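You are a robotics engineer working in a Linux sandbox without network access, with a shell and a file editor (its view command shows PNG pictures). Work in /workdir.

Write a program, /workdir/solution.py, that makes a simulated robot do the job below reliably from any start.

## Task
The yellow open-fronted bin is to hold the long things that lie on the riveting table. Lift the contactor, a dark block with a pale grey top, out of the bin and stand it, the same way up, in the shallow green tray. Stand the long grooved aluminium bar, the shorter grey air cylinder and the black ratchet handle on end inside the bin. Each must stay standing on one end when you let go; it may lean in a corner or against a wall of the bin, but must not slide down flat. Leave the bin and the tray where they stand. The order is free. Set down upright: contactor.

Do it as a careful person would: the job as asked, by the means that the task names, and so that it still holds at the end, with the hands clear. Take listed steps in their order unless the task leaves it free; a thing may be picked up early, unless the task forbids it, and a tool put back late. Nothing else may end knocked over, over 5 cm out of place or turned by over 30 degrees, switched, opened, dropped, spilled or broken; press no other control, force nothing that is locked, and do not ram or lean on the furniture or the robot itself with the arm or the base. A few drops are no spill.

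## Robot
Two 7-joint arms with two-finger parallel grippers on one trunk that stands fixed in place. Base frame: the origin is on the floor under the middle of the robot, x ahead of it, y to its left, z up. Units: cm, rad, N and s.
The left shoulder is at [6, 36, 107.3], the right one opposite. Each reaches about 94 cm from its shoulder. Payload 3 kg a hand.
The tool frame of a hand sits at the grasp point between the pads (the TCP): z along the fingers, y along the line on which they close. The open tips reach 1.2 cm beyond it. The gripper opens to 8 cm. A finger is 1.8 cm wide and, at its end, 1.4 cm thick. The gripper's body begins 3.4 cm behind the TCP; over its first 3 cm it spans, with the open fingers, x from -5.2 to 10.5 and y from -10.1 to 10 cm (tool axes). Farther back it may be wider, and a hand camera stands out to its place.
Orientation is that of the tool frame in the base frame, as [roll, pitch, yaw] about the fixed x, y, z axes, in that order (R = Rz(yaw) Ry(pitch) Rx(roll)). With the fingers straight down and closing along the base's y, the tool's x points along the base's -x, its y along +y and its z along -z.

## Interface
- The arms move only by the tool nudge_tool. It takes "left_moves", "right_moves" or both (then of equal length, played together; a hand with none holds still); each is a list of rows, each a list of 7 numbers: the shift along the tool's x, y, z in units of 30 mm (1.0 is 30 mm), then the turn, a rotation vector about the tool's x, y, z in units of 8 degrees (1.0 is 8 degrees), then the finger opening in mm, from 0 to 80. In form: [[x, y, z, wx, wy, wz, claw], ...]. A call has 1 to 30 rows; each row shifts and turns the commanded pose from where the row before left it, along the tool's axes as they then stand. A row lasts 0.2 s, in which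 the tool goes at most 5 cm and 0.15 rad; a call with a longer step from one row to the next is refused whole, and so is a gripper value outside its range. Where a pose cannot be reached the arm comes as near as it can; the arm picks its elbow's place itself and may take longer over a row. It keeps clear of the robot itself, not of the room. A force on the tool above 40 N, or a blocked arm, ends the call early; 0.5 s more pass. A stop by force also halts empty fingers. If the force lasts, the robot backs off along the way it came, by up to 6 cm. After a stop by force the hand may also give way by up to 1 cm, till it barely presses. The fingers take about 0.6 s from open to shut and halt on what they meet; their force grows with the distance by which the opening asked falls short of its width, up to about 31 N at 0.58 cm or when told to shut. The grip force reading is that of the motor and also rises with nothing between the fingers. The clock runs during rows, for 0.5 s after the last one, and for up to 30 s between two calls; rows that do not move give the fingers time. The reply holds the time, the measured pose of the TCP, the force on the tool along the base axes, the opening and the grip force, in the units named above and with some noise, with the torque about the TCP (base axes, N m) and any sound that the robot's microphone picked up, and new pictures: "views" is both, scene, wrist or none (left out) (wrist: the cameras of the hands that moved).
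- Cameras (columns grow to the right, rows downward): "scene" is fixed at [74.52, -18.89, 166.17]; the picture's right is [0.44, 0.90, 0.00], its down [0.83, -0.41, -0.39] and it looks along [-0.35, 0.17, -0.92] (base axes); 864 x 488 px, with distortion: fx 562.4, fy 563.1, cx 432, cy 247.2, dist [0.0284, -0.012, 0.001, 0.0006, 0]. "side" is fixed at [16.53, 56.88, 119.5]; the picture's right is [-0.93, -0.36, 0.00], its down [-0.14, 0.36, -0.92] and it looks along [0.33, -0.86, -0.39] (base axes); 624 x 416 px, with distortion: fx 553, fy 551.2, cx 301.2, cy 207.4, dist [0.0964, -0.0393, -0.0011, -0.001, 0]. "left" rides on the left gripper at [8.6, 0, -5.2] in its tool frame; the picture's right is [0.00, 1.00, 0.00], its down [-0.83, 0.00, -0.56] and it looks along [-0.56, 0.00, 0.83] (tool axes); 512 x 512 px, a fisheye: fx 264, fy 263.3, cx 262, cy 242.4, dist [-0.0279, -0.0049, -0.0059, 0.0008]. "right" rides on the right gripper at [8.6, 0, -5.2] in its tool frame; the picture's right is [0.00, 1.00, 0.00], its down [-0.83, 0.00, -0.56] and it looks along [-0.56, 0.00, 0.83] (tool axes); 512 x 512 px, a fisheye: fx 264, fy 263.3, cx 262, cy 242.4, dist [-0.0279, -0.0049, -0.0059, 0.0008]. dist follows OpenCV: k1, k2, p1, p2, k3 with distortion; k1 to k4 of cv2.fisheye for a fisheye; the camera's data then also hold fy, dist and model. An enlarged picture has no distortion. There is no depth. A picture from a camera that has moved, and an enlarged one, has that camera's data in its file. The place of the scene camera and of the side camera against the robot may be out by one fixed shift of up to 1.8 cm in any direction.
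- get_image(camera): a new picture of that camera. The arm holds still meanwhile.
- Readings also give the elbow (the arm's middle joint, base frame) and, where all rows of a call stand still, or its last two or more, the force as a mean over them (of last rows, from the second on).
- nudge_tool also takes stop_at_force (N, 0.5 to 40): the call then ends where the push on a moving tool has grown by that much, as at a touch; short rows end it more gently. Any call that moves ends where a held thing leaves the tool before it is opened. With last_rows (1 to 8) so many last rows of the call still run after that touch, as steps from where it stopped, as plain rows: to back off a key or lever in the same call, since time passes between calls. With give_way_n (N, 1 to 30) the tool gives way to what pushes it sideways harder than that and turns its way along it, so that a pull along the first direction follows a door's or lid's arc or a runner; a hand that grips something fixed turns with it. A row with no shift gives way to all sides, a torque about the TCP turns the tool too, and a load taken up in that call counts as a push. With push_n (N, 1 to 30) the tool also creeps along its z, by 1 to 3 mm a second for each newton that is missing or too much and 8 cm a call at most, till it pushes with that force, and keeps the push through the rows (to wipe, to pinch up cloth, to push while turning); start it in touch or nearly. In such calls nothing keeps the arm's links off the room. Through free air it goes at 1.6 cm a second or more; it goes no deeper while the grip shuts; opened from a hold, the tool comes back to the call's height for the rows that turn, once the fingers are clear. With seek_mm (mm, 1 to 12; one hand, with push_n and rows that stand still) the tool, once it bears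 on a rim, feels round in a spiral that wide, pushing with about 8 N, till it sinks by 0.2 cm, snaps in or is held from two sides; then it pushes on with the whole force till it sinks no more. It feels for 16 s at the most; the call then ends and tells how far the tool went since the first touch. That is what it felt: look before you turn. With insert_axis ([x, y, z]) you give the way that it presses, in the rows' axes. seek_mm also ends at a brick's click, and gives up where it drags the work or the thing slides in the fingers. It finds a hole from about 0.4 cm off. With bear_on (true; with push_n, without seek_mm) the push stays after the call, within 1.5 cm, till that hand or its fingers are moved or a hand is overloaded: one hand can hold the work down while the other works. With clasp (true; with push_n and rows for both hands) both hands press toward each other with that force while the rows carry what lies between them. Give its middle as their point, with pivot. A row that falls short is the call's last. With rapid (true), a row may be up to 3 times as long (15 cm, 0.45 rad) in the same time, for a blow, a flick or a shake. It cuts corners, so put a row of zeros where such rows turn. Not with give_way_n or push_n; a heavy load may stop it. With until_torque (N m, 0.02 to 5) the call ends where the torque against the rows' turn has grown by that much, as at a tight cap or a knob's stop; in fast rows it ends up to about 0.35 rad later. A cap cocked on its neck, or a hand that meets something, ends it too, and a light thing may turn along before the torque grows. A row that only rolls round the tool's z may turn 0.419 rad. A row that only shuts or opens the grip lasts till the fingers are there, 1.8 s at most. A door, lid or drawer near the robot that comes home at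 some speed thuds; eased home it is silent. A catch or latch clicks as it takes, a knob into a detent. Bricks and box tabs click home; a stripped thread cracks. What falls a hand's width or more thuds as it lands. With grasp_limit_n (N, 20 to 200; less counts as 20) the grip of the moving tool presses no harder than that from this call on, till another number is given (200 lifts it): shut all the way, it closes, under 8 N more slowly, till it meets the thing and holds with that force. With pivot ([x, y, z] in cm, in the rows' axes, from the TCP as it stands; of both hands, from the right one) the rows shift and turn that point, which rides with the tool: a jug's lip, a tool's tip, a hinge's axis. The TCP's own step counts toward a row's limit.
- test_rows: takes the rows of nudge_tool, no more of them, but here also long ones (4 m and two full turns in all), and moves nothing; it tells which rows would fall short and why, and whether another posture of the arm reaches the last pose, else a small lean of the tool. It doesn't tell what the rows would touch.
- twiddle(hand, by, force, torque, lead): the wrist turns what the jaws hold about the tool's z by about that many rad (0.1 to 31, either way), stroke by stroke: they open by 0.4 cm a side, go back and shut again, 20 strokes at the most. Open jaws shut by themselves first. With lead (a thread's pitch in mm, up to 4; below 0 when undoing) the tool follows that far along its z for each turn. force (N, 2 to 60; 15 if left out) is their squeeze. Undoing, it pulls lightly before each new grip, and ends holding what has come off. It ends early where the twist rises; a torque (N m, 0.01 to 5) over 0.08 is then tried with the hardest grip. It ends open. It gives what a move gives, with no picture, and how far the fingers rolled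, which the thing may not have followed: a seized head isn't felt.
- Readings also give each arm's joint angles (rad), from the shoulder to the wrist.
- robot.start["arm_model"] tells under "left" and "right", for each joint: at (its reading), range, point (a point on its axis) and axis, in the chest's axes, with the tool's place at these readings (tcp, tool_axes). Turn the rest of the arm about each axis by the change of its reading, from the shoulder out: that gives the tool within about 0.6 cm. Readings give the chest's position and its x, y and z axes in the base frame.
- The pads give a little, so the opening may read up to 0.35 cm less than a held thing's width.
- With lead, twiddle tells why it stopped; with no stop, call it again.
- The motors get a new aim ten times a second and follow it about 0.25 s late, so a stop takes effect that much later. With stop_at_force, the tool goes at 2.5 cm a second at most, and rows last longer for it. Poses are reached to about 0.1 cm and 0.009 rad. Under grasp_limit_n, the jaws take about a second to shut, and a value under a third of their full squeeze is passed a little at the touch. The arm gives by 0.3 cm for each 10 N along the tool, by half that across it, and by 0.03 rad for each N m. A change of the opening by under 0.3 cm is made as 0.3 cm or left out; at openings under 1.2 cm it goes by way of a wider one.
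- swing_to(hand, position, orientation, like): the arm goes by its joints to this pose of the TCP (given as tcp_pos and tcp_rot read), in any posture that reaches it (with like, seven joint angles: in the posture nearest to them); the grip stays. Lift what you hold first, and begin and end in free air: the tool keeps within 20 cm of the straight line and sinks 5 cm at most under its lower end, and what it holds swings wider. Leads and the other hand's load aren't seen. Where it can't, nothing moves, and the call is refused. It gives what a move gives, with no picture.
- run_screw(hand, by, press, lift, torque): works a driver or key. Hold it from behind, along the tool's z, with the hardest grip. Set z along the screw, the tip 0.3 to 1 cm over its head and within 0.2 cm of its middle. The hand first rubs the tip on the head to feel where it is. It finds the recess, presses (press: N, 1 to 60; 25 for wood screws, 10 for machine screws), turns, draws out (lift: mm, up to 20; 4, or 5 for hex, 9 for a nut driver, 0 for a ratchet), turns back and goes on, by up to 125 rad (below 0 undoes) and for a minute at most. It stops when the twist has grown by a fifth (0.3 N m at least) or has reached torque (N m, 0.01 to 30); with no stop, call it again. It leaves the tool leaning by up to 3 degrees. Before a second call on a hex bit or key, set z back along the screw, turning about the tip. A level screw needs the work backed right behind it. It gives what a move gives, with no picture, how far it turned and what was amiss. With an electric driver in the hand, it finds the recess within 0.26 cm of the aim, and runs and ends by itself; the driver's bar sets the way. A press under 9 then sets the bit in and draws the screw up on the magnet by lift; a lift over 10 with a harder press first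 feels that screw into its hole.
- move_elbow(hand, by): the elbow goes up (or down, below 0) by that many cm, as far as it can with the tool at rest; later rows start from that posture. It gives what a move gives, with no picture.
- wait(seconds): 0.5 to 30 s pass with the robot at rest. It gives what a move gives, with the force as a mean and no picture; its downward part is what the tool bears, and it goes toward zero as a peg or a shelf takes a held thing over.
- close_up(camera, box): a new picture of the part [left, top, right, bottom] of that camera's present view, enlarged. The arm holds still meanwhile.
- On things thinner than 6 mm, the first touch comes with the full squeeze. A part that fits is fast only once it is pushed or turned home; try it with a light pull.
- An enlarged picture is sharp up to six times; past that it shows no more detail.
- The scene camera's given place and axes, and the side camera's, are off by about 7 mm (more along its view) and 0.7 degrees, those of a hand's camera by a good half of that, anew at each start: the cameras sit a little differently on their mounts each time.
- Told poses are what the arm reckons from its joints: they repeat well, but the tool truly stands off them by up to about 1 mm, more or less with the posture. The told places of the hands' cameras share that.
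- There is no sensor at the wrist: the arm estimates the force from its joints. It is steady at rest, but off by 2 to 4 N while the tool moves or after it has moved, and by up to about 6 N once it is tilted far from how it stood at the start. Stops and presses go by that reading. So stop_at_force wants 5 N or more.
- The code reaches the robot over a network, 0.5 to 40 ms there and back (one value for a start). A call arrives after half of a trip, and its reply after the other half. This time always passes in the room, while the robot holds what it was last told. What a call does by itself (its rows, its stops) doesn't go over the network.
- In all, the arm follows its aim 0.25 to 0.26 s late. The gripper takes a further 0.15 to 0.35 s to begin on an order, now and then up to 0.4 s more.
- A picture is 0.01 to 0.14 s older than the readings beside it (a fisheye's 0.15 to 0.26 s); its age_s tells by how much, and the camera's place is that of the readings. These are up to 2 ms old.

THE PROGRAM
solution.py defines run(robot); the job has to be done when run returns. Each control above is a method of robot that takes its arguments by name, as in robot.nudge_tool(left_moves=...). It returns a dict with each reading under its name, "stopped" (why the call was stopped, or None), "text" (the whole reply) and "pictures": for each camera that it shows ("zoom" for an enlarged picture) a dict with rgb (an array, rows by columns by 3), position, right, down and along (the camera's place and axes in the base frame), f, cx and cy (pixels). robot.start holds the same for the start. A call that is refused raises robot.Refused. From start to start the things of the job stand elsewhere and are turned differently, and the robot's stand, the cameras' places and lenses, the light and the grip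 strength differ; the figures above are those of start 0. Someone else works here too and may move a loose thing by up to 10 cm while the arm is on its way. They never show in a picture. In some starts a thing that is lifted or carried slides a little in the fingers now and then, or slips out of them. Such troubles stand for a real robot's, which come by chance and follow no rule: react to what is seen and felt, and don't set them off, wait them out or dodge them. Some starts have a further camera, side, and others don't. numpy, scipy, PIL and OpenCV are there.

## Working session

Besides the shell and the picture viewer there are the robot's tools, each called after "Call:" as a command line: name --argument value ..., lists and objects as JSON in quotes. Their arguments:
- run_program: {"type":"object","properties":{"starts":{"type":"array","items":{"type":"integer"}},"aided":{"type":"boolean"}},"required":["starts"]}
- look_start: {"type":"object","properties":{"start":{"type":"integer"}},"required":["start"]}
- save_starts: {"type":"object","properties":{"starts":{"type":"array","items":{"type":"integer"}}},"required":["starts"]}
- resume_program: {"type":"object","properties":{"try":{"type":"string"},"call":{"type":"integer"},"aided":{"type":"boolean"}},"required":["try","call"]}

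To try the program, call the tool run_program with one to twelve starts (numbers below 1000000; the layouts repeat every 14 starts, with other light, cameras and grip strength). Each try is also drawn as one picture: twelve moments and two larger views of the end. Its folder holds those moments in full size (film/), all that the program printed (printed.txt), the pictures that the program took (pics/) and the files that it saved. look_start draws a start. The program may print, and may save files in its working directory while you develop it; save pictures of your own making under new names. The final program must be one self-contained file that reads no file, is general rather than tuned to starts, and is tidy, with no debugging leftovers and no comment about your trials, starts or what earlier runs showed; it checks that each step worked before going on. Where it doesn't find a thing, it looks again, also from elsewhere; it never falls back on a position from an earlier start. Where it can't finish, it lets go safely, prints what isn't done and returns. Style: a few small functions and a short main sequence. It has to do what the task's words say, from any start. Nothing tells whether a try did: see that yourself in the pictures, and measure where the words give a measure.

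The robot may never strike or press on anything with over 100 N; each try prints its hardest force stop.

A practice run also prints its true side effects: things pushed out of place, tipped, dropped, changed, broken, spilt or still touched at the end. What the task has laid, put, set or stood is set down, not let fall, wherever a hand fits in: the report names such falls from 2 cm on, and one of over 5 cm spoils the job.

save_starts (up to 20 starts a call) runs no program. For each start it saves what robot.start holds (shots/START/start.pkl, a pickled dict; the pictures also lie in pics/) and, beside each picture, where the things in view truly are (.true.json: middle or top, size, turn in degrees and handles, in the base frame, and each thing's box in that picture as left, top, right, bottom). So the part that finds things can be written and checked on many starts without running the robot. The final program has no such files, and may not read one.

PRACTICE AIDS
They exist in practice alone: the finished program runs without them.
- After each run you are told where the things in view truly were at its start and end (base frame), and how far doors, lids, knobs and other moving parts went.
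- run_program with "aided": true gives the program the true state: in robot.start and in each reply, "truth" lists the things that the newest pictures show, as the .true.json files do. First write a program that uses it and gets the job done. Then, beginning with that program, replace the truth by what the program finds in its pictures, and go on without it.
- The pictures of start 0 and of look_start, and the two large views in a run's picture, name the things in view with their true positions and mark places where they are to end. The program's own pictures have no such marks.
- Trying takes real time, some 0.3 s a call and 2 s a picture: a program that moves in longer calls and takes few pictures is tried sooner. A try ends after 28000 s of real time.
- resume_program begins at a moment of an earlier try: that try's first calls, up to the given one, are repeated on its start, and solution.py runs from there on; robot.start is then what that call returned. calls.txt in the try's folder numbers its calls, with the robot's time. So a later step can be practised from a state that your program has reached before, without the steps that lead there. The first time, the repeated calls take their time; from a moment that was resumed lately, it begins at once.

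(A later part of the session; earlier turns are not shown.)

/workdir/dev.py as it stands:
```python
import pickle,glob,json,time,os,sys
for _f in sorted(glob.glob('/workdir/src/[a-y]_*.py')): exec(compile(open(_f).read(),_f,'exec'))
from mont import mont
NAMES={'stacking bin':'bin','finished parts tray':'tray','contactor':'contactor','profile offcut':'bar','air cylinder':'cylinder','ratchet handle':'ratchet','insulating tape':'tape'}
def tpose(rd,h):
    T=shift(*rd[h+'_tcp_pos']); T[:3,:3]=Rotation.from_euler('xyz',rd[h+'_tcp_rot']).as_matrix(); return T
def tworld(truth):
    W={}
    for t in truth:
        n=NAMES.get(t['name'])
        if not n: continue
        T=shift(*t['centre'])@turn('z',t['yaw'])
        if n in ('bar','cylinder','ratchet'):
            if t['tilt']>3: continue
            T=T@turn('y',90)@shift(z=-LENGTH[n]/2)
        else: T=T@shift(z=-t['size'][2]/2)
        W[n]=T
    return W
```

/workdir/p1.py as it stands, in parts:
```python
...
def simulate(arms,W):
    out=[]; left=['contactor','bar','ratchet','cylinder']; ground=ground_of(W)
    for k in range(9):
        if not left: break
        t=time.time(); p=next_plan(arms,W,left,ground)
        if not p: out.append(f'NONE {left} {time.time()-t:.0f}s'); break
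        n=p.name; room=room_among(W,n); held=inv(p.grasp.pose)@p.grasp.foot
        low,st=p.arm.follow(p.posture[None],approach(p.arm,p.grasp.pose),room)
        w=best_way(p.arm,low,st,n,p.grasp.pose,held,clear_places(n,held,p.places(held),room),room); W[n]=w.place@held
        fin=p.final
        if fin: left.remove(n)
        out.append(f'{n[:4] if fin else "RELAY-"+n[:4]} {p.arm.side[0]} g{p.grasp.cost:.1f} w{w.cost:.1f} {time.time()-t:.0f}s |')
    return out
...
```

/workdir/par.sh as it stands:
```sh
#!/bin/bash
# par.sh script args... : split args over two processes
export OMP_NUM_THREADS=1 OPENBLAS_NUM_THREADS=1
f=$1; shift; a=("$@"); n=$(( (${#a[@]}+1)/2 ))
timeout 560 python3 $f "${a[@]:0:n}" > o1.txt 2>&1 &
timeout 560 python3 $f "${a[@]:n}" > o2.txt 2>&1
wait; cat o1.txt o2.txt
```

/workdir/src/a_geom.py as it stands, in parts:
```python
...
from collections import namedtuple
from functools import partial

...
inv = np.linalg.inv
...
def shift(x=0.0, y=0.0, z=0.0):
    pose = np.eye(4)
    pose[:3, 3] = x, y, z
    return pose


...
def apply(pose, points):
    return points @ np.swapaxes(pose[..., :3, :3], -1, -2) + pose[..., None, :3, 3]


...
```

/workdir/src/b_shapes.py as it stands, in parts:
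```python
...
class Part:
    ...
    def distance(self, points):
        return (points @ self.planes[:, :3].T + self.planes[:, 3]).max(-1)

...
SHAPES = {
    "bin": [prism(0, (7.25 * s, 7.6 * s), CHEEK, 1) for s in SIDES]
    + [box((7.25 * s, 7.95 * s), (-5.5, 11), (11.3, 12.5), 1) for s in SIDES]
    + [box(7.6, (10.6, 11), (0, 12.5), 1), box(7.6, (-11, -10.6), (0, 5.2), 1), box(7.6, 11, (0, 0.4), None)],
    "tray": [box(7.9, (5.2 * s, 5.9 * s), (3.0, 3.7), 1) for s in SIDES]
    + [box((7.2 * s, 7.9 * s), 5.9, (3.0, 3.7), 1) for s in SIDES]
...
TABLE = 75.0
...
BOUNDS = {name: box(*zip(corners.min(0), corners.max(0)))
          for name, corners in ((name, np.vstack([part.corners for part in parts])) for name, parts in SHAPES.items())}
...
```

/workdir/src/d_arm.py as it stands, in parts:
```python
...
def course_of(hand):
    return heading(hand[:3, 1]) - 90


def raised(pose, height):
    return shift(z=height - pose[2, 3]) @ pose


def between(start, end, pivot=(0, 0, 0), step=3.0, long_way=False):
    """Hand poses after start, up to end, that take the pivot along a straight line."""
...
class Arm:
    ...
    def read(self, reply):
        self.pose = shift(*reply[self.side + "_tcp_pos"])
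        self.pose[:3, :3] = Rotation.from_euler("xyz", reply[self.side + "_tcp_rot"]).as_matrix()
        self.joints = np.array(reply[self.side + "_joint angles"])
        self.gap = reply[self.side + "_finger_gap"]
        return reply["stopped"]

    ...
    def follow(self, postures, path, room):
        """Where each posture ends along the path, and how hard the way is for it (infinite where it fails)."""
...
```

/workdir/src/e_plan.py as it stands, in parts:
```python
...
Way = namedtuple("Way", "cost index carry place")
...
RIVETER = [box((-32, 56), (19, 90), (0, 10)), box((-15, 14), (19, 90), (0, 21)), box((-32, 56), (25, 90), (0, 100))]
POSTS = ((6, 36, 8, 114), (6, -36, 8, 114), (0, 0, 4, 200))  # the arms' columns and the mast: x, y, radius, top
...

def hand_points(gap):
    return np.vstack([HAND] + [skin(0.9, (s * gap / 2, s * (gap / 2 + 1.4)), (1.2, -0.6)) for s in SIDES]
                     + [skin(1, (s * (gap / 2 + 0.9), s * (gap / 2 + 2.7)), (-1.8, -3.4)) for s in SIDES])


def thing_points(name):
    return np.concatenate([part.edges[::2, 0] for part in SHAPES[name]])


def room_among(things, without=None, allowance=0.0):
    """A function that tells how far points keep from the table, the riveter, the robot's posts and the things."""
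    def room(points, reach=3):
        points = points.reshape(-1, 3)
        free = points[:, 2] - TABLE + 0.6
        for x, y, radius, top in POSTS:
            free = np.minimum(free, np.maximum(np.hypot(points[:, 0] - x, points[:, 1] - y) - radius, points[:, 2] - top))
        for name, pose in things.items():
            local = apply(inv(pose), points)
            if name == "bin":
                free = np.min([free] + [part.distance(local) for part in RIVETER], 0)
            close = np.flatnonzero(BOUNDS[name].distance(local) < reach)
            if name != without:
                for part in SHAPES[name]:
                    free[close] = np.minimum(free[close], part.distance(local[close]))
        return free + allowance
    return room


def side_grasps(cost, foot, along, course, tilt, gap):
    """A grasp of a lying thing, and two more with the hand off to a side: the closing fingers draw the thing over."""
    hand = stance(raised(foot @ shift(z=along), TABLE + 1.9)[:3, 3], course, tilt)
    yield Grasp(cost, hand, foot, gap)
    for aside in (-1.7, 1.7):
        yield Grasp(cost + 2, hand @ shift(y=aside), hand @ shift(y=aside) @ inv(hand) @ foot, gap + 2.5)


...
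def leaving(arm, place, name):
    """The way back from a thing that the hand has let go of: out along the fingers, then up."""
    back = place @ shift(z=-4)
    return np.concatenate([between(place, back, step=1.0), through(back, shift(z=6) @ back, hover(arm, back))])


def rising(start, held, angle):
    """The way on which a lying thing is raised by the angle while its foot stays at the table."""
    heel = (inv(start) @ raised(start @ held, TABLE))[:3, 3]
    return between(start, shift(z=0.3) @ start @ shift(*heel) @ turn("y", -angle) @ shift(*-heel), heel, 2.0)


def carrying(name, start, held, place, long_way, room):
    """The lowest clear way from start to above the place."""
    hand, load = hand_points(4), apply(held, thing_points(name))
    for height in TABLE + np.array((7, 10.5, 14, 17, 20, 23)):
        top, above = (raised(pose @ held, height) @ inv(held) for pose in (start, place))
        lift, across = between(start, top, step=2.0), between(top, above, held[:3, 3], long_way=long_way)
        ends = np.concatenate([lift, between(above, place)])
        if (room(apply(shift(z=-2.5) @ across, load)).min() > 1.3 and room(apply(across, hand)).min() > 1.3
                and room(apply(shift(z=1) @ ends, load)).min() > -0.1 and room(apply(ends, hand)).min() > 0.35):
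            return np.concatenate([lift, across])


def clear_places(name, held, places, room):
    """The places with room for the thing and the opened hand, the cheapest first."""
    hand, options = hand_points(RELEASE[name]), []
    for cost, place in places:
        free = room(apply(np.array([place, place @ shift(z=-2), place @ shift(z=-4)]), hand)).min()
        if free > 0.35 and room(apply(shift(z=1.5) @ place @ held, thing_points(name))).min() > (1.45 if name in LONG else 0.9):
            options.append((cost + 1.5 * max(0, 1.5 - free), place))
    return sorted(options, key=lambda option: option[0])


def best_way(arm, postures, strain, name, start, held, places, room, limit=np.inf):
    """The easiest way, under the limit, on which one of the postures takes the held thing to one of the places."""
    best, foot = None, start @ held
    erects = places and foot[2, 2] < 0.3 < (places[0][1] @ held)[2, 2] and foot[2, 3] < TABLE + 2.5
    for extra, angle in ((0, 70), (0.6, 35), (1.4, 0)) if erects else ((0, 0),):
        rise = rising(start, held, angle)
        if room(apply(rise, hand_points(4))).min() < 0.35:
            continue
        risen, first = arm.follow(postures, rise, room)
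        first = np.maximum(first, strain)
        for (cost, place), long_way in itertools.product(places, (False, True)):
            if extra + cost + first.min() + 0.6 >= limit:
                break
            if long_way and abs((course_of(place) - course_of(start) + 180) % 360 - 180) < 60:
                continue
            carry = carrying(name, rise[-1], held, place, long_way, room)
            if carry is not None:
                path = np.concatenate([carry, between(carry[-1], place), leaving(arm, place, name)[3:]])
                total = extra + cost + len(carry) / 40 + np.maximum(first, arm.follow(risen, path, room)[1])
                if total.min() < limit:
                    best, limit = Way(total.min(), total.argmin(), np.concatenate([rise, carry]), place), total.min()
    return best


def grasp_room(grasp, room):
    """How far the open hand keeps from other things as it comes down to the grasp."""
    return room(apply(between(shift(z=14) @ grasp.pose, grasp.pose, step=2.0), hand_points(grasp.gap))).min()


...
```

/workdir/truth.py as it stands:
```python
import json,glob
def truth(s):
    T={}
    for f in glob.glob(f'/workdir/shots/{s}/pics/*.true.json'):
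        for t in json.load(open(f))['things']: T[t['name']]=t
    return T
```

Call:
run_program --starts '[7,5,19,8,16,18,20,23]' --aided true

```text
start 7: the program ran to its end; ended at 328 s after 113 calls; force stops 0; side effects: cylinder on the floor; picture: runs/018_start7/film.png
truly, at the start (base frame, cm): contactor middle [67.1, 6.3, 79.0], turned -135.0 degrees; done tray top [53.7, -16.4, 75.3], turned 47.0 degrees; air cylinder middle [31.0, -8.4, 76.3], turned 115.0 degrees; bin top [68.5, 4.9, 75.4], turned -135.0 degrees; profile offcut middle [50.9, 13.4, 76.5], turned -122.0 degrees; ratchet handle middle [41.0, -0.5, 76.1], turned 111.0 degrees; finished parts tray middle [53.7, -16.4, 76.8], turned 47.0 degrees; spin riveter air valve middle [64.1, -39.1, 81.1], turned to 0.0 degrees (shut 0.0, open 90.0); stacking bin middle [68.5, 4.9, 81.2], turned -135.0 degrees; insulating tape middle [80.5, 16.9, 75.9], turned -135.0 degrees
truly, at the end (base frame, cm): 
truly, parts that move: spin riveter air valve turns from 0 (shut) to 90 (open) degrees: 0 at the start, 0 to 0 on the way, 0 at the end

start 5: the program ran to its end; ended at 373 s after 141 calls; force stops 0; side effects: none; picture: runs/018_start5/film.png
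truly, at the start (base frame, cm): contactor middle [70.8, 10.0, 79.0], turned -135.0 degrees; done tray top [68.6, -13.0, 75.3], turned -136.0 degrees; air cylinder middle [40.5, -19.1, 76.3], turned 145.0 degrees; profile offcut middle [53.4, 16.5, 76.5], turned -137.0 degrees; ratchet handle middle [49.6, -1.9, 76.1], turned -96.0 degrees; spin riveter air valve middle [60.6, -42.7, 81.1], turned to 0.0 degrees (shut 0.0, open 90.0); finished parts tray middle [68.6, -13.0, 76.8], turned -136.0 degrees; stacking bin middle [72.2, 8.6, 81.2], turned -135.0 degrees; spin riveter peening head middle [86.3, -49.5, 98.9], slid to 0.0 (shut 0.0, open 6.0); insulating tape middle [84.2, 20.6, 75.9], turned -135.0 degrees; spin riveter loading slide middle [85.1, -50.6, 79.7], slid to 0.0 (shut 0.0, open 14.0)
truly, at the end (base frame, cm): contactor middle [66.4, -14.9, 78.9], turned 134.0 degrees; done tray top [68.6, -13.0, 75.3], turned -136.0 degrees; air cylinder middle [68.3, 12.8, 81.4], turned -45.0 degrees; bin top [72.2, 8.6, 75.4], turned -135.0 degrees; profile offcut middle [78.4, 7.2, 84.3], turned 58.0 degrees; ratchet handle middle [71.1, 7.5, 83.2], turned 58.0 degrees; spin riveter air valve middle [60.6, -42.7, 81.1], turned to 0.0 degrees (shut 0.0, open 90.0)
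truly, parts that move: spin riveter air valve turns from 0 (shut) to 90 (open) degrees: 0 at the start, 0 to 0 on the way, 0 at the end; spin riveter peening head slides from 0 (shut) to 60 (open) mm: 0 at the start, 0 to 0 on the way, 0 at the end; spin riveter loading slide slides from 0 (shut) to 140 (open) mm: 0 at the start, 0 to 0 on the way, 0 at the end

start 19: the program ran to its end; ended at 398 s after 151 calls; force stops 0; side effects: none; picture: runs/018_start19/film.png
truly, at the start (base frame, cm): contactor middle [70.8, 10.0, 79.0], turned -135.0 degrees; done tray top [68.6, -13.0, 75.3], turned -136.0 degrees; air cylinder middle [40.5, -19.1, 76.3], turned 145.0 degrees; bin top [72.2, 8.6, 75.4], turned -135.0 degrees; profile offcut middle [53.4, 16.5, 76.5], turned -137.0 degrees; ratchet handle middle [49.6, -1.9, 76.1], turned -96.0 degrees; spin riveter air valve middle [60.6, -42.7, 81.1], turned to 0.0 degrees (shut 0.0, open 90.0); finished parts tray middle [68.6, -13.0, 76.8], turned -136.0 degrees; stacking bin middle [72.2, 8.6, 81.2], turned -135.0 degrees; insulating tape middle [84.2, 20.6, 75.9], turned -135.0 degrees
truly, at the end (base frame, cm): contactor middle [66.9, -15.0, 78.9], turned 134.0 degrees; done tray top [68.6, -13.0, 75.3], turned -136.0 degrees; air cylinder middle [68.2, 12.5, 81.4], turned -135.0 degrees; bin top [72.2, 8.6, 75.4], turned -135.0 degrees; profile offcut middle [78.1, 7.0, 84.3], turned 63.0 degrees; ratchet handle middle [71.1, 7.5, 83.2], turned 62.0 degrees; spin riveter air valve middle [60.6, -42.7, 81.1], turned to 0.0 degrees (shut 0.0, open 90.0)
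truly, parts that move: spin riveter air valve turns from 0 (shut) to 90 (open) degrees: 0 at the start, 0 to 0 on the way, 0 at the end; spin riveter peening head slides from 0 (shut) to 60 (open) mm: 0 at the start, 0 to 0 on the way, 0 at the end; spin riveter loading slide slides from 0 (shut) to 140 (open) mm: 0 at the start, 0 to 0 on the way, 0 at the end

start 8: the program ran to its end; ended at 243 s after 101 calls; force stops 0; side effects: none; picture: runs/018_start8/film.png
truly, at the start (base frame, cm): contactor middle [79.6, 11.7, 79.0], turned -135.0 degrees; done tray top [63.3, -20.7, 75.3], turned 70.0 degrees; air cylinder middle [40.8, -16.6, 76.3], turned -17.0 degrees; profile offcut middle [67.2, 21.3, 76.5], turned -135.0 degrees; ratchet handle middle [64.5, 2.7, 76.1], turned -117.0 degrees; finished parts tray middle [63.3, -20.7, 76.8], turned 70.0 degrees; spin riveter air valve middle [67.6, -42.7, 81.1], turned to 0.0 degrees (shut 0.0, open 90.0); stacking bin middle [81.0, 10.3, 81.2], turned -135.0 degrees; spin riveter peening head middle [93.3, -49.5, 98.9], slid to 0.0 (shut 0.0, open 6.0)
truly, at the end (base frame, cm): contactor middle [63.3, -20.7, 78.9], turned 129.0 degrees; done tray top [63.3, -20.7, 75.3], turned 70.0 degrees; air cylinder middle [77.0, 14.4, 81.4], turned -136.0 degrees; bin top [81.2, 10.4, 75.4], turned -136.0 degrees; profile offcut middle [82.5, 4.4, 84.3], turned -141.0 degrees; ratchet handle middle [79.9, 9.1, 83.2], turned -141.0 degrees; spin riveter air valve middle [67.6, -42.7, 81.1], turned to 0.0 degrees (shut 0.0, open 90.0)
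truly, parts that move: spin riveter air valve turns from 0 (shut) to 90 (open) degrees: 0 at the start, 0 to 0 on the way, 0 at the end; spin riveter peening head slides from 0 (shut) to 60 (open) mm: 0 at the start, 0 to 0 on the way, 0 at the end; spin riveter loading slide slides from 0 (shut) to 140 (open) mm: 0 at the start, 0 to 0 on the way, 0 at the end

start 16: the program ran to its end; ended at 257 s after 100 calls; force stops 0; side effects: none; picture: runs/018_start16/film.png
truly, at the start (base frame, cm): contactor middle [66.3, 10.1, 79.0], turned -135.0 degrees; done tray top [60.5, -15.1, 75.3], turned 34.0 degrees; air cylinder middle [41.8, -18.9, 76.3], turned 117.0 degrees; bin top [67.7, 8.6, 75.4], turned -135.0 degrees; profile offcut middle [53.9, 19.6, 76.5], turned -135.0 degrees; ratchet handle middle [36.6, -0.5, 76.1], turned 32.0 degrees; finished parts tray middle [60.5, -15.1, 76.8], turned 34.0 degrees; spin riveter air valve middle [60.6, -42.7, 81.1], turned to 0.0 degrees (shut 0.0, open 90.0); stacking bin middle [67.7, 8.6, 81.2], turned -135.0 degrees; spin riveter peening head middle [86.3, -49.5, 98.9], slid to 0.0 (shut 0.0, open 6.0); insulating tape middle [79.8, 20.7, 75.9], turned -135.0 degrees; spin riveter loading slide middle [85.1, -50.6, 79.7], slid to 0.0 (shut 0.0, open 14.0)
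truly, at the end (base frame, cm): contactor middle [60.1, -15.0, 78.9], turned 154.0 degrees; done tray top [60.5, -15.1, 75.3], turned 34.0 degrees; air cylinder middle [63.6, 12.6, 81.4], turned -135.0 degrees; bin top [67.7, 8.6, 75.4], turned -135.0 degrees; profile offcut middle [73.7, 7.1, 84.3], turned 66.0 degrees; ratchet handle middle [66.5, 7.4, 83.2], turned 67.0 degrees; spin riveter air valve middle [60.6, -42.7, 81.1], turned to 0.0 degrees (shut 0.0, open 90.0)
truly, parts that move: spin riveter air valve turns from 0 (shut) to 90 (open) degrees: 0 at the start, 0 to 0 on the way, 0 at the end; spin riveter peening head slides from 0 (shut) to 60 (open) mm: 0 at the start, 0 to 0 on the way, 0 at the end; spin riveter loading slide slides from 0 (shut) to 140 (open) mm: 0 at the start, 0 to 0 on the way, 0 at the end

start 18: the program ran to its end; ended at 326 s after 124 calls; force stops 0; side effects: none; picture: runs/018_start18/film.png
truly, at the start (base frame, cm): contactor middle [74.3, 13.5, 79.0], turned -135.0 degrees; done tray top [61.2, -13.9, 75.3], turned -115.0 degrees; air cylinder middle [40.8, -9.0, 76.3], turned 130.0 degrees; bin top [75.7, 12.1, 75.4], turned -135.0 degrees; profile offcut middle [59.5, 8.3, 76.5], turned 130.0 degrees; ratchet handle middle [47.4, 5.7, 76.1], turned 0.0 degrees; spin riveter air valve middle [64.1, -39.1, 81.1], turned to 0.0 degrees (shut 0.0, open 90.0); finished parts tray middle [61.2, -13.9, 76.8], turned -115.0 degrees; spin riveter peening head middle [89.8, -45.9, 98.9], slid to 0.0 (shut 0.0, open 6.0); stacking bin middle [75.7, 12.1, 81.2], turned -135.0 degrees; spin riveter loading slide middle [88.7, -47.1, 79.7], slid to 0.0 (shut 0.0, open 14.0)
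truly, at the end (base frame, cm): contactor middle [60.6, -13.9, 78.9], turned -175.0 degrees; done tray top [61.2, -13.9, 75.3], turned -115.0 degrees; air cylinder middle [71.6, 15.8, 81.4], turned -135.0 degrees; bin top [75.7, 12.1, 75.4], turned -135.0 degrees; profile offcut middle [77.1, 5.4, 84.3], turned -140.0 degrees; ratchet handle middle [76.5, 13.1, 83.2], turned -141.0 degrees; spin riveter air valve middle [64.1, -39.1, 81.1], turned to 0.0 degrees (shut 0.0, open 90.0)
truly, parts that move: spin riveter air valve turns from 0 (shut) to 90 (open) degrees: 0 at the start, 0 to 0 on the way, 0 at the end; spin riveter peening head slides from 0 (shut) to 60 (open) mm: 0 at the start, 0 to 0 on the way, 0 at the end; spin riveter loading slide slides from 0 (shut) to 140 (open) mm: 0 at the start, 0 to 0 on the way, 0 at the end

start 20: the program ran to its end; ended at 236 s after 97 calls; force stops 0; side effects: none; picture: runs/018_start20/film.png
truly, at the start (base frame, cm): contactor middle [69.1, 8.3, 79.0], turned -135.0 degrees; done tray top [57.1, -20.8, 75.3], turned 40.0 degrees; air cylinder middle [32.5, -9.0, 76.3], turned -110.0 degrees; profile offcut middle [63.4, 24.9, 76.5], turned -154.0 degrees; ratchet handle middle [46.4, 1.4, 76.1], turned -163.0 degrees; finished parts tray middle [57.1, -20.8, 76.8], turned 40.0 degrees; spin riveter air valve middle [64.1, -39.1, 81.1], turned to 0.0 degrees (shut 0.0, open 90.0); stacking bin middle [70.5, 6.9, 81.2], turned -135.0 degrees; spin riveter peening head middle [89.8, -45.9, 98.9], slid to 0.0 (shut 0.0, open 6.0); insulating tape middle [82.5, 18.9, 75.9], turned -135.0 degrees; spin riveter loading slide middle [88.7, -47.1, 79.7], slid to 0.0 (shut 0.0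, open 14.0)
truly, at the end (base frame, cm): contactor middle [57.3, -20.3, 78.9], turned 160.0 degrees; done tray top [57.1, -20.8, 75.3], turned 40.0 degrees; air cylinder middle [66.0, 10.9, 81.4], turned -135.0 degrees; bin top [70.5, 6.9, 75.4], turned -135.0 degrees; profile offcut middle [76.0, 5.4, 84.3], turned -76.0 degrees; ratchet handle middle [68.8, 5.6, 83.2], turned 104.0 degrees; spin riveter air valve middle [64.1, -39.1, 81.1], turned to 0.0 degrees (shut 0.0, open 90.0)
truly, parts that move: spin riveter air valve turns from 0 (shut) to 90 (open) degrees: 0 at the start, 0 to 0 on the way, 0 at the end; spin riveter peening head slides from 0 (shut) to 60 (open) mm: 0 at the start, 0 to 0 on the way, 0 at the end; spin riveter loading slide slides from 0 (shut) to 140 (open) mm: 0 at the start, 0 to 0 on the way, 0 at the end

start 23: the program ran to its end; ended at 250 s after 97 calls; force stops 0; side effects: none; picture: runs/018_start23/film.png
truly, at the start (base frame, cm): contactor middle [77.5, 9.6, 79.0], turned -135.0 degrees; done tray top [61.0, -23.2, 75.3], turned 55.0 degrees; air cylinder middle [43.6, -20.2, 76.3], turned 22.0 degrees; profile offcut middle [67.3, 21.4, 76.5], turned -140.0 degrees; ratchet handle middle [57.6, -1.2, 76.1], turned -105.0 degrees; finished parts tray middle [61.0, -23.2, 76.8], turned 55.0 degrees; spin riveter air valve middle [67.6, -42.7, 81.1], turned to 0.0 degrees (shut 0.0, open 90.0); stacking bin middle [78.9, 8.2, 81.2], turned -135.0 degrees; spin riveter peening head middle [93.3, -49.5, 98.9], slid to 0.0 (shut 0.0, open 6.0)
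truly, at the end (base frame, cm): contactor middle [61.3, -22.5, 78.9], turned 147.0 degrees; done tray top [61.0, -23.2, 75.3], turned 55.0 degrees; air cylinder middle [74.7, 12.5, 81.4], turned -135.0 degrees; bin top [78.9, 8.2, 75.4], turned -135.0 degrees; profile offcut middle [80.6, 2.3, 84.3], turned 36.0 degrees; ratchet handle middle [77.6, 7.1, 83.2], turned -144.0 degrees; spin riveter air valve middle [67.6, -42.7, 81.1], turned to 0.0 degrees (shut 0.0, open 90.0)
truly, parts that move: spin riveter air valve turns from 0 (shut) to 90 (open) degrees: 0 at the start, 0 to 0 on the way, 0 at the end; spin riveter peening head slides from 0 (shut) to 60 (open) mm: 0 at the start, 0 to 0 on the way, 0 at the end; spin riveter loading slide slides from 0 (shut) to 140 (open) mm: 0 at the start, 0 to 0 on the way, 0 at the end
```

```bash
cd /workdir; cat > sm.sh <<'EOF'
#!/bin/bash
# only the notable lines of logs
for d in "$@"; do echo "== $d $(tail -1 $d/log.txt)"; grep -E "again|stop:|text:|SHORT|CHANGED|False|None|Not done|Trace|Error|RELAY|swing off|locate (cont|bar|cyl|rat)[a-z]* NO|touch True (0\.[5-9]|[1-9]|-0\.[5-9])" $d/log.txt | sed -E 's/^\[ *([0-9]+) +[0-9]+\] +/\1 /; s/ tilt(0|90)$//; s/nudge_tool stopped in //; s/; the comman//; s/Starting the step again/AGAIN/; s/, \[[-0-9., ]+\]\)$/)/' | cut -c1-140; done
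EOF
chmod +x sm.sh; ./sm.sh runs/018_start*
```

```text
== runs/018_start16 [  257  861] END
232 p27 held cylinder 0.65 a3.3 s0.2 | 0.65 a3.3 s0.2 | CHANGED gap2.7 z19.9 err[-0.1, 0.1, -0.2] yaw-0.1 tilt88
== runs/018_start18 [  326 1098] END
148 PLAN ('ratchet', 'left', 'RELAY', 0.0)
241 p27 held ratchet 1.11 a-3.5 s-0.1 | 1.12 a-3.5 s-0.2 | CHANGED gap1.19 z17.1 err[0.0, -0.0, 0.1] yaw16.3 tilt91
== runs/018_start19 [  398 1304] END
36 AGAIN: the contactor has to be taken another way
171 stop: row 21 (left hand): the held thing left the tool; the comma [[50.39, 3.48, 103.61]]
171 text: heard: thud
171 AGAIN: the ratchet slipped out
175 PLAN ('ratchet', 'left', 'RELAY', 0.0)
219 stop: row 7 (left hand): the held thing left the tool [[50.17, -2.6, 82.82]]
220 AGAIN: the ratchet slipped out
226 PLAN ('ratchet', 'left', 'RELAY', 0.0)
== runs/018_start20 [  236  846] END
169 touch True 0.54
== runs/018_start23 [  250  806] END
== runs/018_start5 [  373 1167] END
4 PLAN ('contactor', 'left', 'RELAY', 0.2)
293 stop: row 29 (left hand): the held thing left the tool; the comma [[59.36, -2.82, 98.41]]
293 text: heard: thud
294 AGAIN: the cylinder slipped out
== runs/018_start7 [  328 1023] END
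52 p5 locate contactor NO 0.00/0.00 d12 err[0.2, 0.0, -0.1] yaw-0.3
231 stop: row 24 (right hand): the held thing left the tool; the comm [[45.97, -3.2, 98.16]]
231 text: heard: thud
232 text: heard: thud, thud
232 AGAIN: the cylinder slipped out
241 p27 locate cylinder NO 0.23/0.20 d103 
250 p28 locate cylinder NO 0.36/0.35 d31 
262 p29 locate cylinder NO 0.14/0.13 d48 
275 p30 locate cylinder NO 0.10/0.00 d41 
288 p31 locate cylinder NO 0.36/0.16 d39 
304 p32 locate cylinder NO 0.00/0.00 d0 
319 p33 locate cylinder NO 0.27/0.25 d38 
328 Not done: the cylinder is not seen standing in its place
== runs/018_start8 [  243  861] END
154 p20 locate ratchet NO 0.40/0.38 d11 err[-0.5, 0.2, 0.0] yaw-4.4
220 p28 held cylinder 0.59 a2.6 s0.0 | 0.69 a3.9 s0.1 | CHANGED gap2.7 z16.9 err[0.0, 0.0, 0.1] yaw-0.6 tilt88
```

```bash
cd /workdir && cp -r src src_018 && python3 - <<'EOF'
def sub(path, old, new):
    s=open(path).read(); assert s.count(old)==1,(path,old,s.count(old)); open(path,'w').write(s.replace(old,new))
def cut(path, a, b, new):
    s=open(path).read(); i=s.index(a); j=s.index(b,i); open(path,'w').write(s[:i]+new+s[j:])
P='src/e_plan.py'; F='src/f_cell.py'; G='src/g_job.py'
sub('src/a_geom.py','from functools import partial','from functools import cache, cached_property, partial')
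sub(P,'def hand_points(','@cache\ndef hand_points(')
sub(P,'def thing_points(','@cache\ndef thing_points(')
cut(P,'def room_among(','def side_grasps(','''class Room:
    """The free space among the table, the riveter, the robot's posts and the things, with one of these left out."""

    def __init__(self, things, without=None, allowance=0.0):
        self.bin, self.allowance = things.get("bin"), allowance
        self.things = {name: pose for name, pose in things.items() if name != without}

    def __call__(self, points, reach=3):
        """How far the points keep from everything."""
        points = points.reshape(-1, 3)
        free = points[:, 2] - TABLE + 0.6
        for x, y, radius, top in POSTS:
            free = np.minimum(free, np.maximum(np.hypot(points[:, 0] - x, points[:, 1] - y) - radius, points[:, 2] - top))
        for name, pose in self.things.items():
            local = apply(inv(pose), points)
            if name == "bin":
                free = np.min([free] + [part.distance(local) for part in RIVETER], 0)
            close = np.flatnonzero(BOUNDS[name].distance(local) < reach)
            for part in SHAPES[name]:
                free[close] = np.minimum(free[close], part.distance(local[close]))
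        return free + self.allowance

    @staticmethod
    def cells(points):
        return tuple(np.moveaxis((2 * points[..., :2] + 200).astype(int).clip(0, 499), -1, 0))

    @cached_property
    def relief(self):
        """A map, two cells to the centimetre, of the height at which a point passes safely over the things."""
        relief = np.full((500, 500), TABLE + 1.5, np.float32)
        for name, pose in self.things.items():
            points = apply(pose, thing_points(name))
            np.maximum.at(relief, self.cells(points), points[:, 2] + 1.9)
        return cv2.dilate(relief, cv2.getStructuringElement(cv2.MORPH_ELLIPSE, (7, 7)))

    def over(self, path, points):
        """The path raised, by even ramps, just so far that the hand's points pass over the things."""
        moved, index = apply(path, points), np.arange(len(path))
        needed = (self.relief[self.cells(moved)] - moved[..., 2]).max(1)
        lifts = (needed - 2.4 * abs(index - index[:, None])).max(1)
        return np.array([shift(z=lift) @ pose for lift, pose in zip(lifts, path)])


''')
cut(P,'def carrying(','def clear_places(','''def front_halts(foot, goal, room):
    """Where a foot passes on its way to the goal, if that lies in the bin and it is to go in over the low front."""
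    (x, y, _), (goal_x, goal_y, _) = apply(inv(room.bin), np.array([foot[:3, 3], goal[:3, 3]]))
    if abs(x) < 7.6 or abs(goal_x) > 7.6 or goal_y < -11:
        return []
    return list(apply(room.bin, np.array([(11.5 * np.sign(x), -14.5, 0)] * int(y > -13) + [(goal_x, -14.5, 0)])))


def carrying(name, start, held, place, halts, long_way, room):
    """A way from start to above the place that stays low, so that a thing that slips does not fall far. None if it
    is not clear. The hand has done all its turning at the first of the halts."""
    hand, load = hand_points(4), apply(held, thing_points(name))
    first, last = (raised(pose @ held, TABLE) @ inv(held) for pose in (start, place))
    halts = [shift(*halt - (last @ held)[:3, 3]) @ last for halt in halts] + [last]
    legs = [[first], between(first, halts[0], held[:3, 3], 2.2, long_way)]
    across = room.over(np.concatenate(legs + [between(a, b, step=2.0) for a, b in zip(halts, halts[1:])]), np.vstack([hand, load]))
    lift = between(start, across[0], step=2.0)
    path = np.concatenate([lift, across[1::2], between(across[-1], place)])
    if room(apply(shift(z=1) @ path, load)).min() > -0.1 and room(apply(path, hand)).min() > 0.35:
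        return np.concatenate([lift, across[1:]])


def exposure(carry, held):
    """The cost of a way: its length, counted more where the thing is high."""
    return ((carry @ held)[:, 2, 3] - TABLE + 2).sum() / 130


''')
cut(P,'def best_way(','def grasp_room(','''def best_way(arm, postures, strain, name, start, held, places, room, limit=np.inf):
    """The easiest way, under the limit, on which one of the postures takes the held thing to one of the places."""
    best, foot = None, start @ held
    erects = places and foot[2, 2] < 0.3 < (places[0][1] @ held)[2, 2] and foot[2, 3] < TABLE + 2.5
    for extra, angle in ((0, 90), (0.6, 50), (1.4, 0)) if erects else ((0, 0),):
        rise = rising(start, held, angle)
        if room(apply(rise, hand_points(4))).min() < 0.35:
            continue
        risen, first = arm.follow(postures, rise, room)
        first = np.maximum(first, strain)
        for (cost, place), long_way, by_front in itertools.product(places, (False, True), (True, False)):
            if extra + cost + first.min() + 0.6 >= limit:
                break
            halts = front_halts(foot, place @ held, room) if by_front else []
            if by_front and not halts or long_way and abs((course_of(place) - course_of(start) + 180) % 360 - 180) < 60:
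                continue
            carry = carrying(name, rise[-1], held, place, halts, long_way, room)
            total = np.inf if carry is None else extra + cost + exposure(carry, held)
            if total + first.min() < limit:
                path = np.concatenate([carry[1::2], between(carry[-1], place), leaving(arm, place, name)[3:]])
                total = total + np.maximum(first, arm.follow(risen, path, room)[1])
                if total.min() < limit:
                    best, limit = Way(total.min(), total.argmin(), np.concatenate([rise, carry]), place), total.min()
    return best


''')
for p in (P,F,G,'p1.py'):
    s=open(p).read(); open(p,'w').write(s.replace('room_among(','Room('))
s=open('p1.py').read()
s=s.replace("w{w.cost:.1f} {time","w{w.cost:.1f} h{(w.carry@held)[:,2,3].max()-TABLE:.0f} n{len(w.carry)} {time")
open('p1.py','w').write(s)
EOF
./par.sh p1.py 0 1 2 3 4 5 6 7 8 9 10 11 12 13 | cut -c1-250
```

```text
0 cont r g0.0 w2.2 h14 n22 7s | bar l g1.0 w1.7 h12 n39 3s | RELAY-ratc l g0.6 w3.5 h10 n13 55s | ratc l g0.0 w2.3 h7 n31 1s | RELAY-cyli l g0.0 w3.0 h3 n28 78s | cyli l g0.0 w2.9 h7 n26 2s |
1 cont l g0.0 w2.0 h14 n20 5s | bar l g1.0 w1.5 h7 n38 2s | RELAY-ratc l g0.0 w2.9 h7 n11 13s | ratc l g0.0 w2.5 h7 n42 1s | cyli l g0.0 w2.1 h7 n40 1s |
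2 cont l g0.2 w2.1 h14 n21 7s | bar l g1.0 w1.9 h12 n39 3s | RELAY-ratc l g0.0 w2.3 h3 n14 22s | ratc l g0.0 w3.6 h7 n36 3s | RELAY-cyli l g0.0 w3.4 h3 n24 47s | cyli l g0.0 w4.0 h14 n32 4s |
3 cont l g0.2 w2.1 h14 n18 4s | bar r g0.0 w2.0 h11 n39 2s | RELAY-ratc r g0.0 w3.3 h3 n15 47s | ratc r g0.0 w4.3 h15 n26 6s | NONE ['cylinder'] 52s
4 cont l g0.0 w2.2 h14 n22 5s | bar r g0.6 w5.6 h15 n30 24s | RELAY-ratc r g0.0 w3.8 h3 n23 37s | ratc l g0.0 w3.0 h14 n31 3s | RELAY-cyli l g0.0 w2.8 h3 n29 18s | cyli l g0.0 w3.2 h7 n33 1s |
5 cont r g0.6 w4.2 h14 n19 2s | bar l g0.0 w1.5 h7 n38 1s | ratc l g0.0 w2.2 h7 n33 1s | RELAY-cyli l g0.0 w2.9 h3 n19 57s | cyli l g0.0 w3.2 h7 n41 2s |
6 cont l g0.0 w2.4 h14 n24 7s | bar l g0.0 w2.3 h8 n32 2s | ratc l g2.0 w3.7 h14 n33 3s | cyli l g0.0 w2.9 h7 n39 1s |
7 cont l g0.0 w1.9 h14 n19 9s | bar l g0.0 w1.7 h12 n37 1s | ratc r g0.0 w5.3 h15 n31 19s | RELAY-cyli l g0.0 w3.1 h3 n23 34s | cyli r g0.0 w3.5 h7 n30 4s |
8 cont l g0.0 w2.6 h14 n26 5s | bar l g1.0 w2.3 h11 n34 4s | ratc l g0.0 w4.4 h12 n38 4s | cyli l g0.0 w4.9 h15 n31 2s |
9 cont l g0.0 w2.7 h14 n27 4s | bar l g3.0 w2.2 h7 n38 4s | ratc l g0.0 w2.9 h7 n35 1s | RELAY-cyli l g0.0 w3.0 h3 n18 14s | cyli l g0.6 w3.6 h7 n28 2s |
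10 cont l g0.0 w2.4 h14 n23 8s | NONE ['bar', 'ratchet', 'cylinder'] 88s
11 cont r g0.0 w2.3 h14 n23 6s | RELAY-bar l g3.6 w4.7 h11 n19 93s | bar l g0.0 w1.4 h7 n34 1s | ratc r g0.0 w6.6 h15 n37 27s | RELAY-cyli l g0.0 w2.1 h3 n9 78s | cyli r g0.0 w4.1 h7 n26 2s |
12 cont l g0.0 w2.5 h14 n28 5s | bar l g0.0 w1.4 h7 n37 1s | RELAY-ratc r g0.0 w2.7 h6 n27 36s | ratc r g0.0 w4.1 h7 n33 1s | RELAY-cyli l g0.0 w2.8 h3 n31 17s | cyli l g0.0 w3.2 h7 n35 1s |
13 RELAY-cont l g0.0 w3.2 h14 n19 9s | cont r g0.0 w1.1 h6 n12 1s | bar l g2.6 w3.5 h8 n32 7s | ratc r g0.0 w3.2 h7 n38 2s | cyli r g0.0 w2.6 h7 n26 1s |
```

```bash
cd /workdir; ls; wc -l src/* src_018/*; cat build.sh par.sh p1.py
```

```text
W011.pkl
__pycache__
aided1.py
base1.py
brief.py
build.sh
cal.pkl
cal.py
cal2.py
cal3.py
d1.py
d2.py
d3.py
d4.py
d5.py
d6.py
dev.py
g.py
g2.py
g3.py
g4.py
k.py
lg.sh
lib0.py
m.png
mont.py
o1.txt
o2.txt
p1.py
p2.py
p3.py
p4.py
p5.py
par.sh
pics
runs
rv.py
shots
sm.sh
solution.py
src
src_018
start0
t1.py
t2.py
t3.py
t4.py
t5.py
t5s.py
t6.py
truth.py
v
    53 src/a_geom.py
   119 src/b_shapes.py
   153 src/c_vision.py
   148 src/d_arm.py
   301 src/e_plan.py
   162 src/f_cell.py
   127 src/g_job.py
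    68 src/z_dev.py
    53 src_018/a_geom.py
   119 src_018/b_shapes.py
   153 src_018/c_vision.py
   148 src_018/d_arm.py
   258 src_018/e_plan.py
   162 src_018/f_cell.py
   127 src_018/g_job.py
    68 src_018/z_dev.py
  2219 total
#!/bin/bash
cat src/[a-y]_*.py > solution.py
[ "$1" = dev ] && cat src/z_dev.py >> solution.py
python3 -m py_compile solution.py && wc -l solution.py
#!/bin/bash
# par.sh script args... : split args over two processes
export OMP_NUM_THREADS=1 OPENBLAS_NUM_THREADS=1
f=$1; shift; a=("$@"); n=$(( (${#a[@]}+1)/2 ))
timeout 560 python3 $f "${a[@]:0:n}" > o1.txt 2>&1 &
timeout 560 python3 $f "${a[@]:n}" > o2.txt 2>&1
wait; cat o1.txt o2.txt
from dev import *
from truth import truth
class R: pass
def setup(s):
    r=R(); r.start=pickle.load(open(f'shots/{s}/start.pkl','rb')); W=tworld(truth(s).values())
    return [Arm(r,h) for h in ('left','right')],W
def ground_of(W):
    return np.vstack([apply(W[n],BOUNDS[n].corners)[:,:2] if n in('bin','tray') else centre_of(n,W[n])[None,:2] for n in W])
def simulate(arms,W):
    out=[]; left=['contactor','bar','ratchet','cylinder']; ground=ground_of(W)
    for k in range(9):
        if not left: break
        t=time.time(); p=next_plan(arms,W,left,ground)
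        if not p: out.append(f'NONE {left} {time.time()-t:.0f}s'); break
        n=p.name; room=Room(W,n); held=inv(p.grasp.pose)@p.grasp.foot
        low,st=p.arm.follow(p.posture[None],approach(p.arm,p.grasp.pose),room)
        w=best_way(p.arm,low,st,n,p.grasp.pose,held,clear_places(n,held,p.places(held),room),room); W[n]=w.place@held
        fin=p.final
        if fin: left.remove(n)
        out.append(f'{n[:4] if fin else "RELAY-"+n[:4]} {p.arm.side[0]} g{p.grasp.cost:.1f} w{w.cost:.1f} h{(w.carry@held)[:,2,3].max()-TABLE:.0f} n{len(w.carry)} {time.time()-t:.0f}s |')
    return out
if __name__=='__main__':
  for s in map(int,sys.argv[1:]): print(s,*simulate(*setup(s)),flush=True)
```

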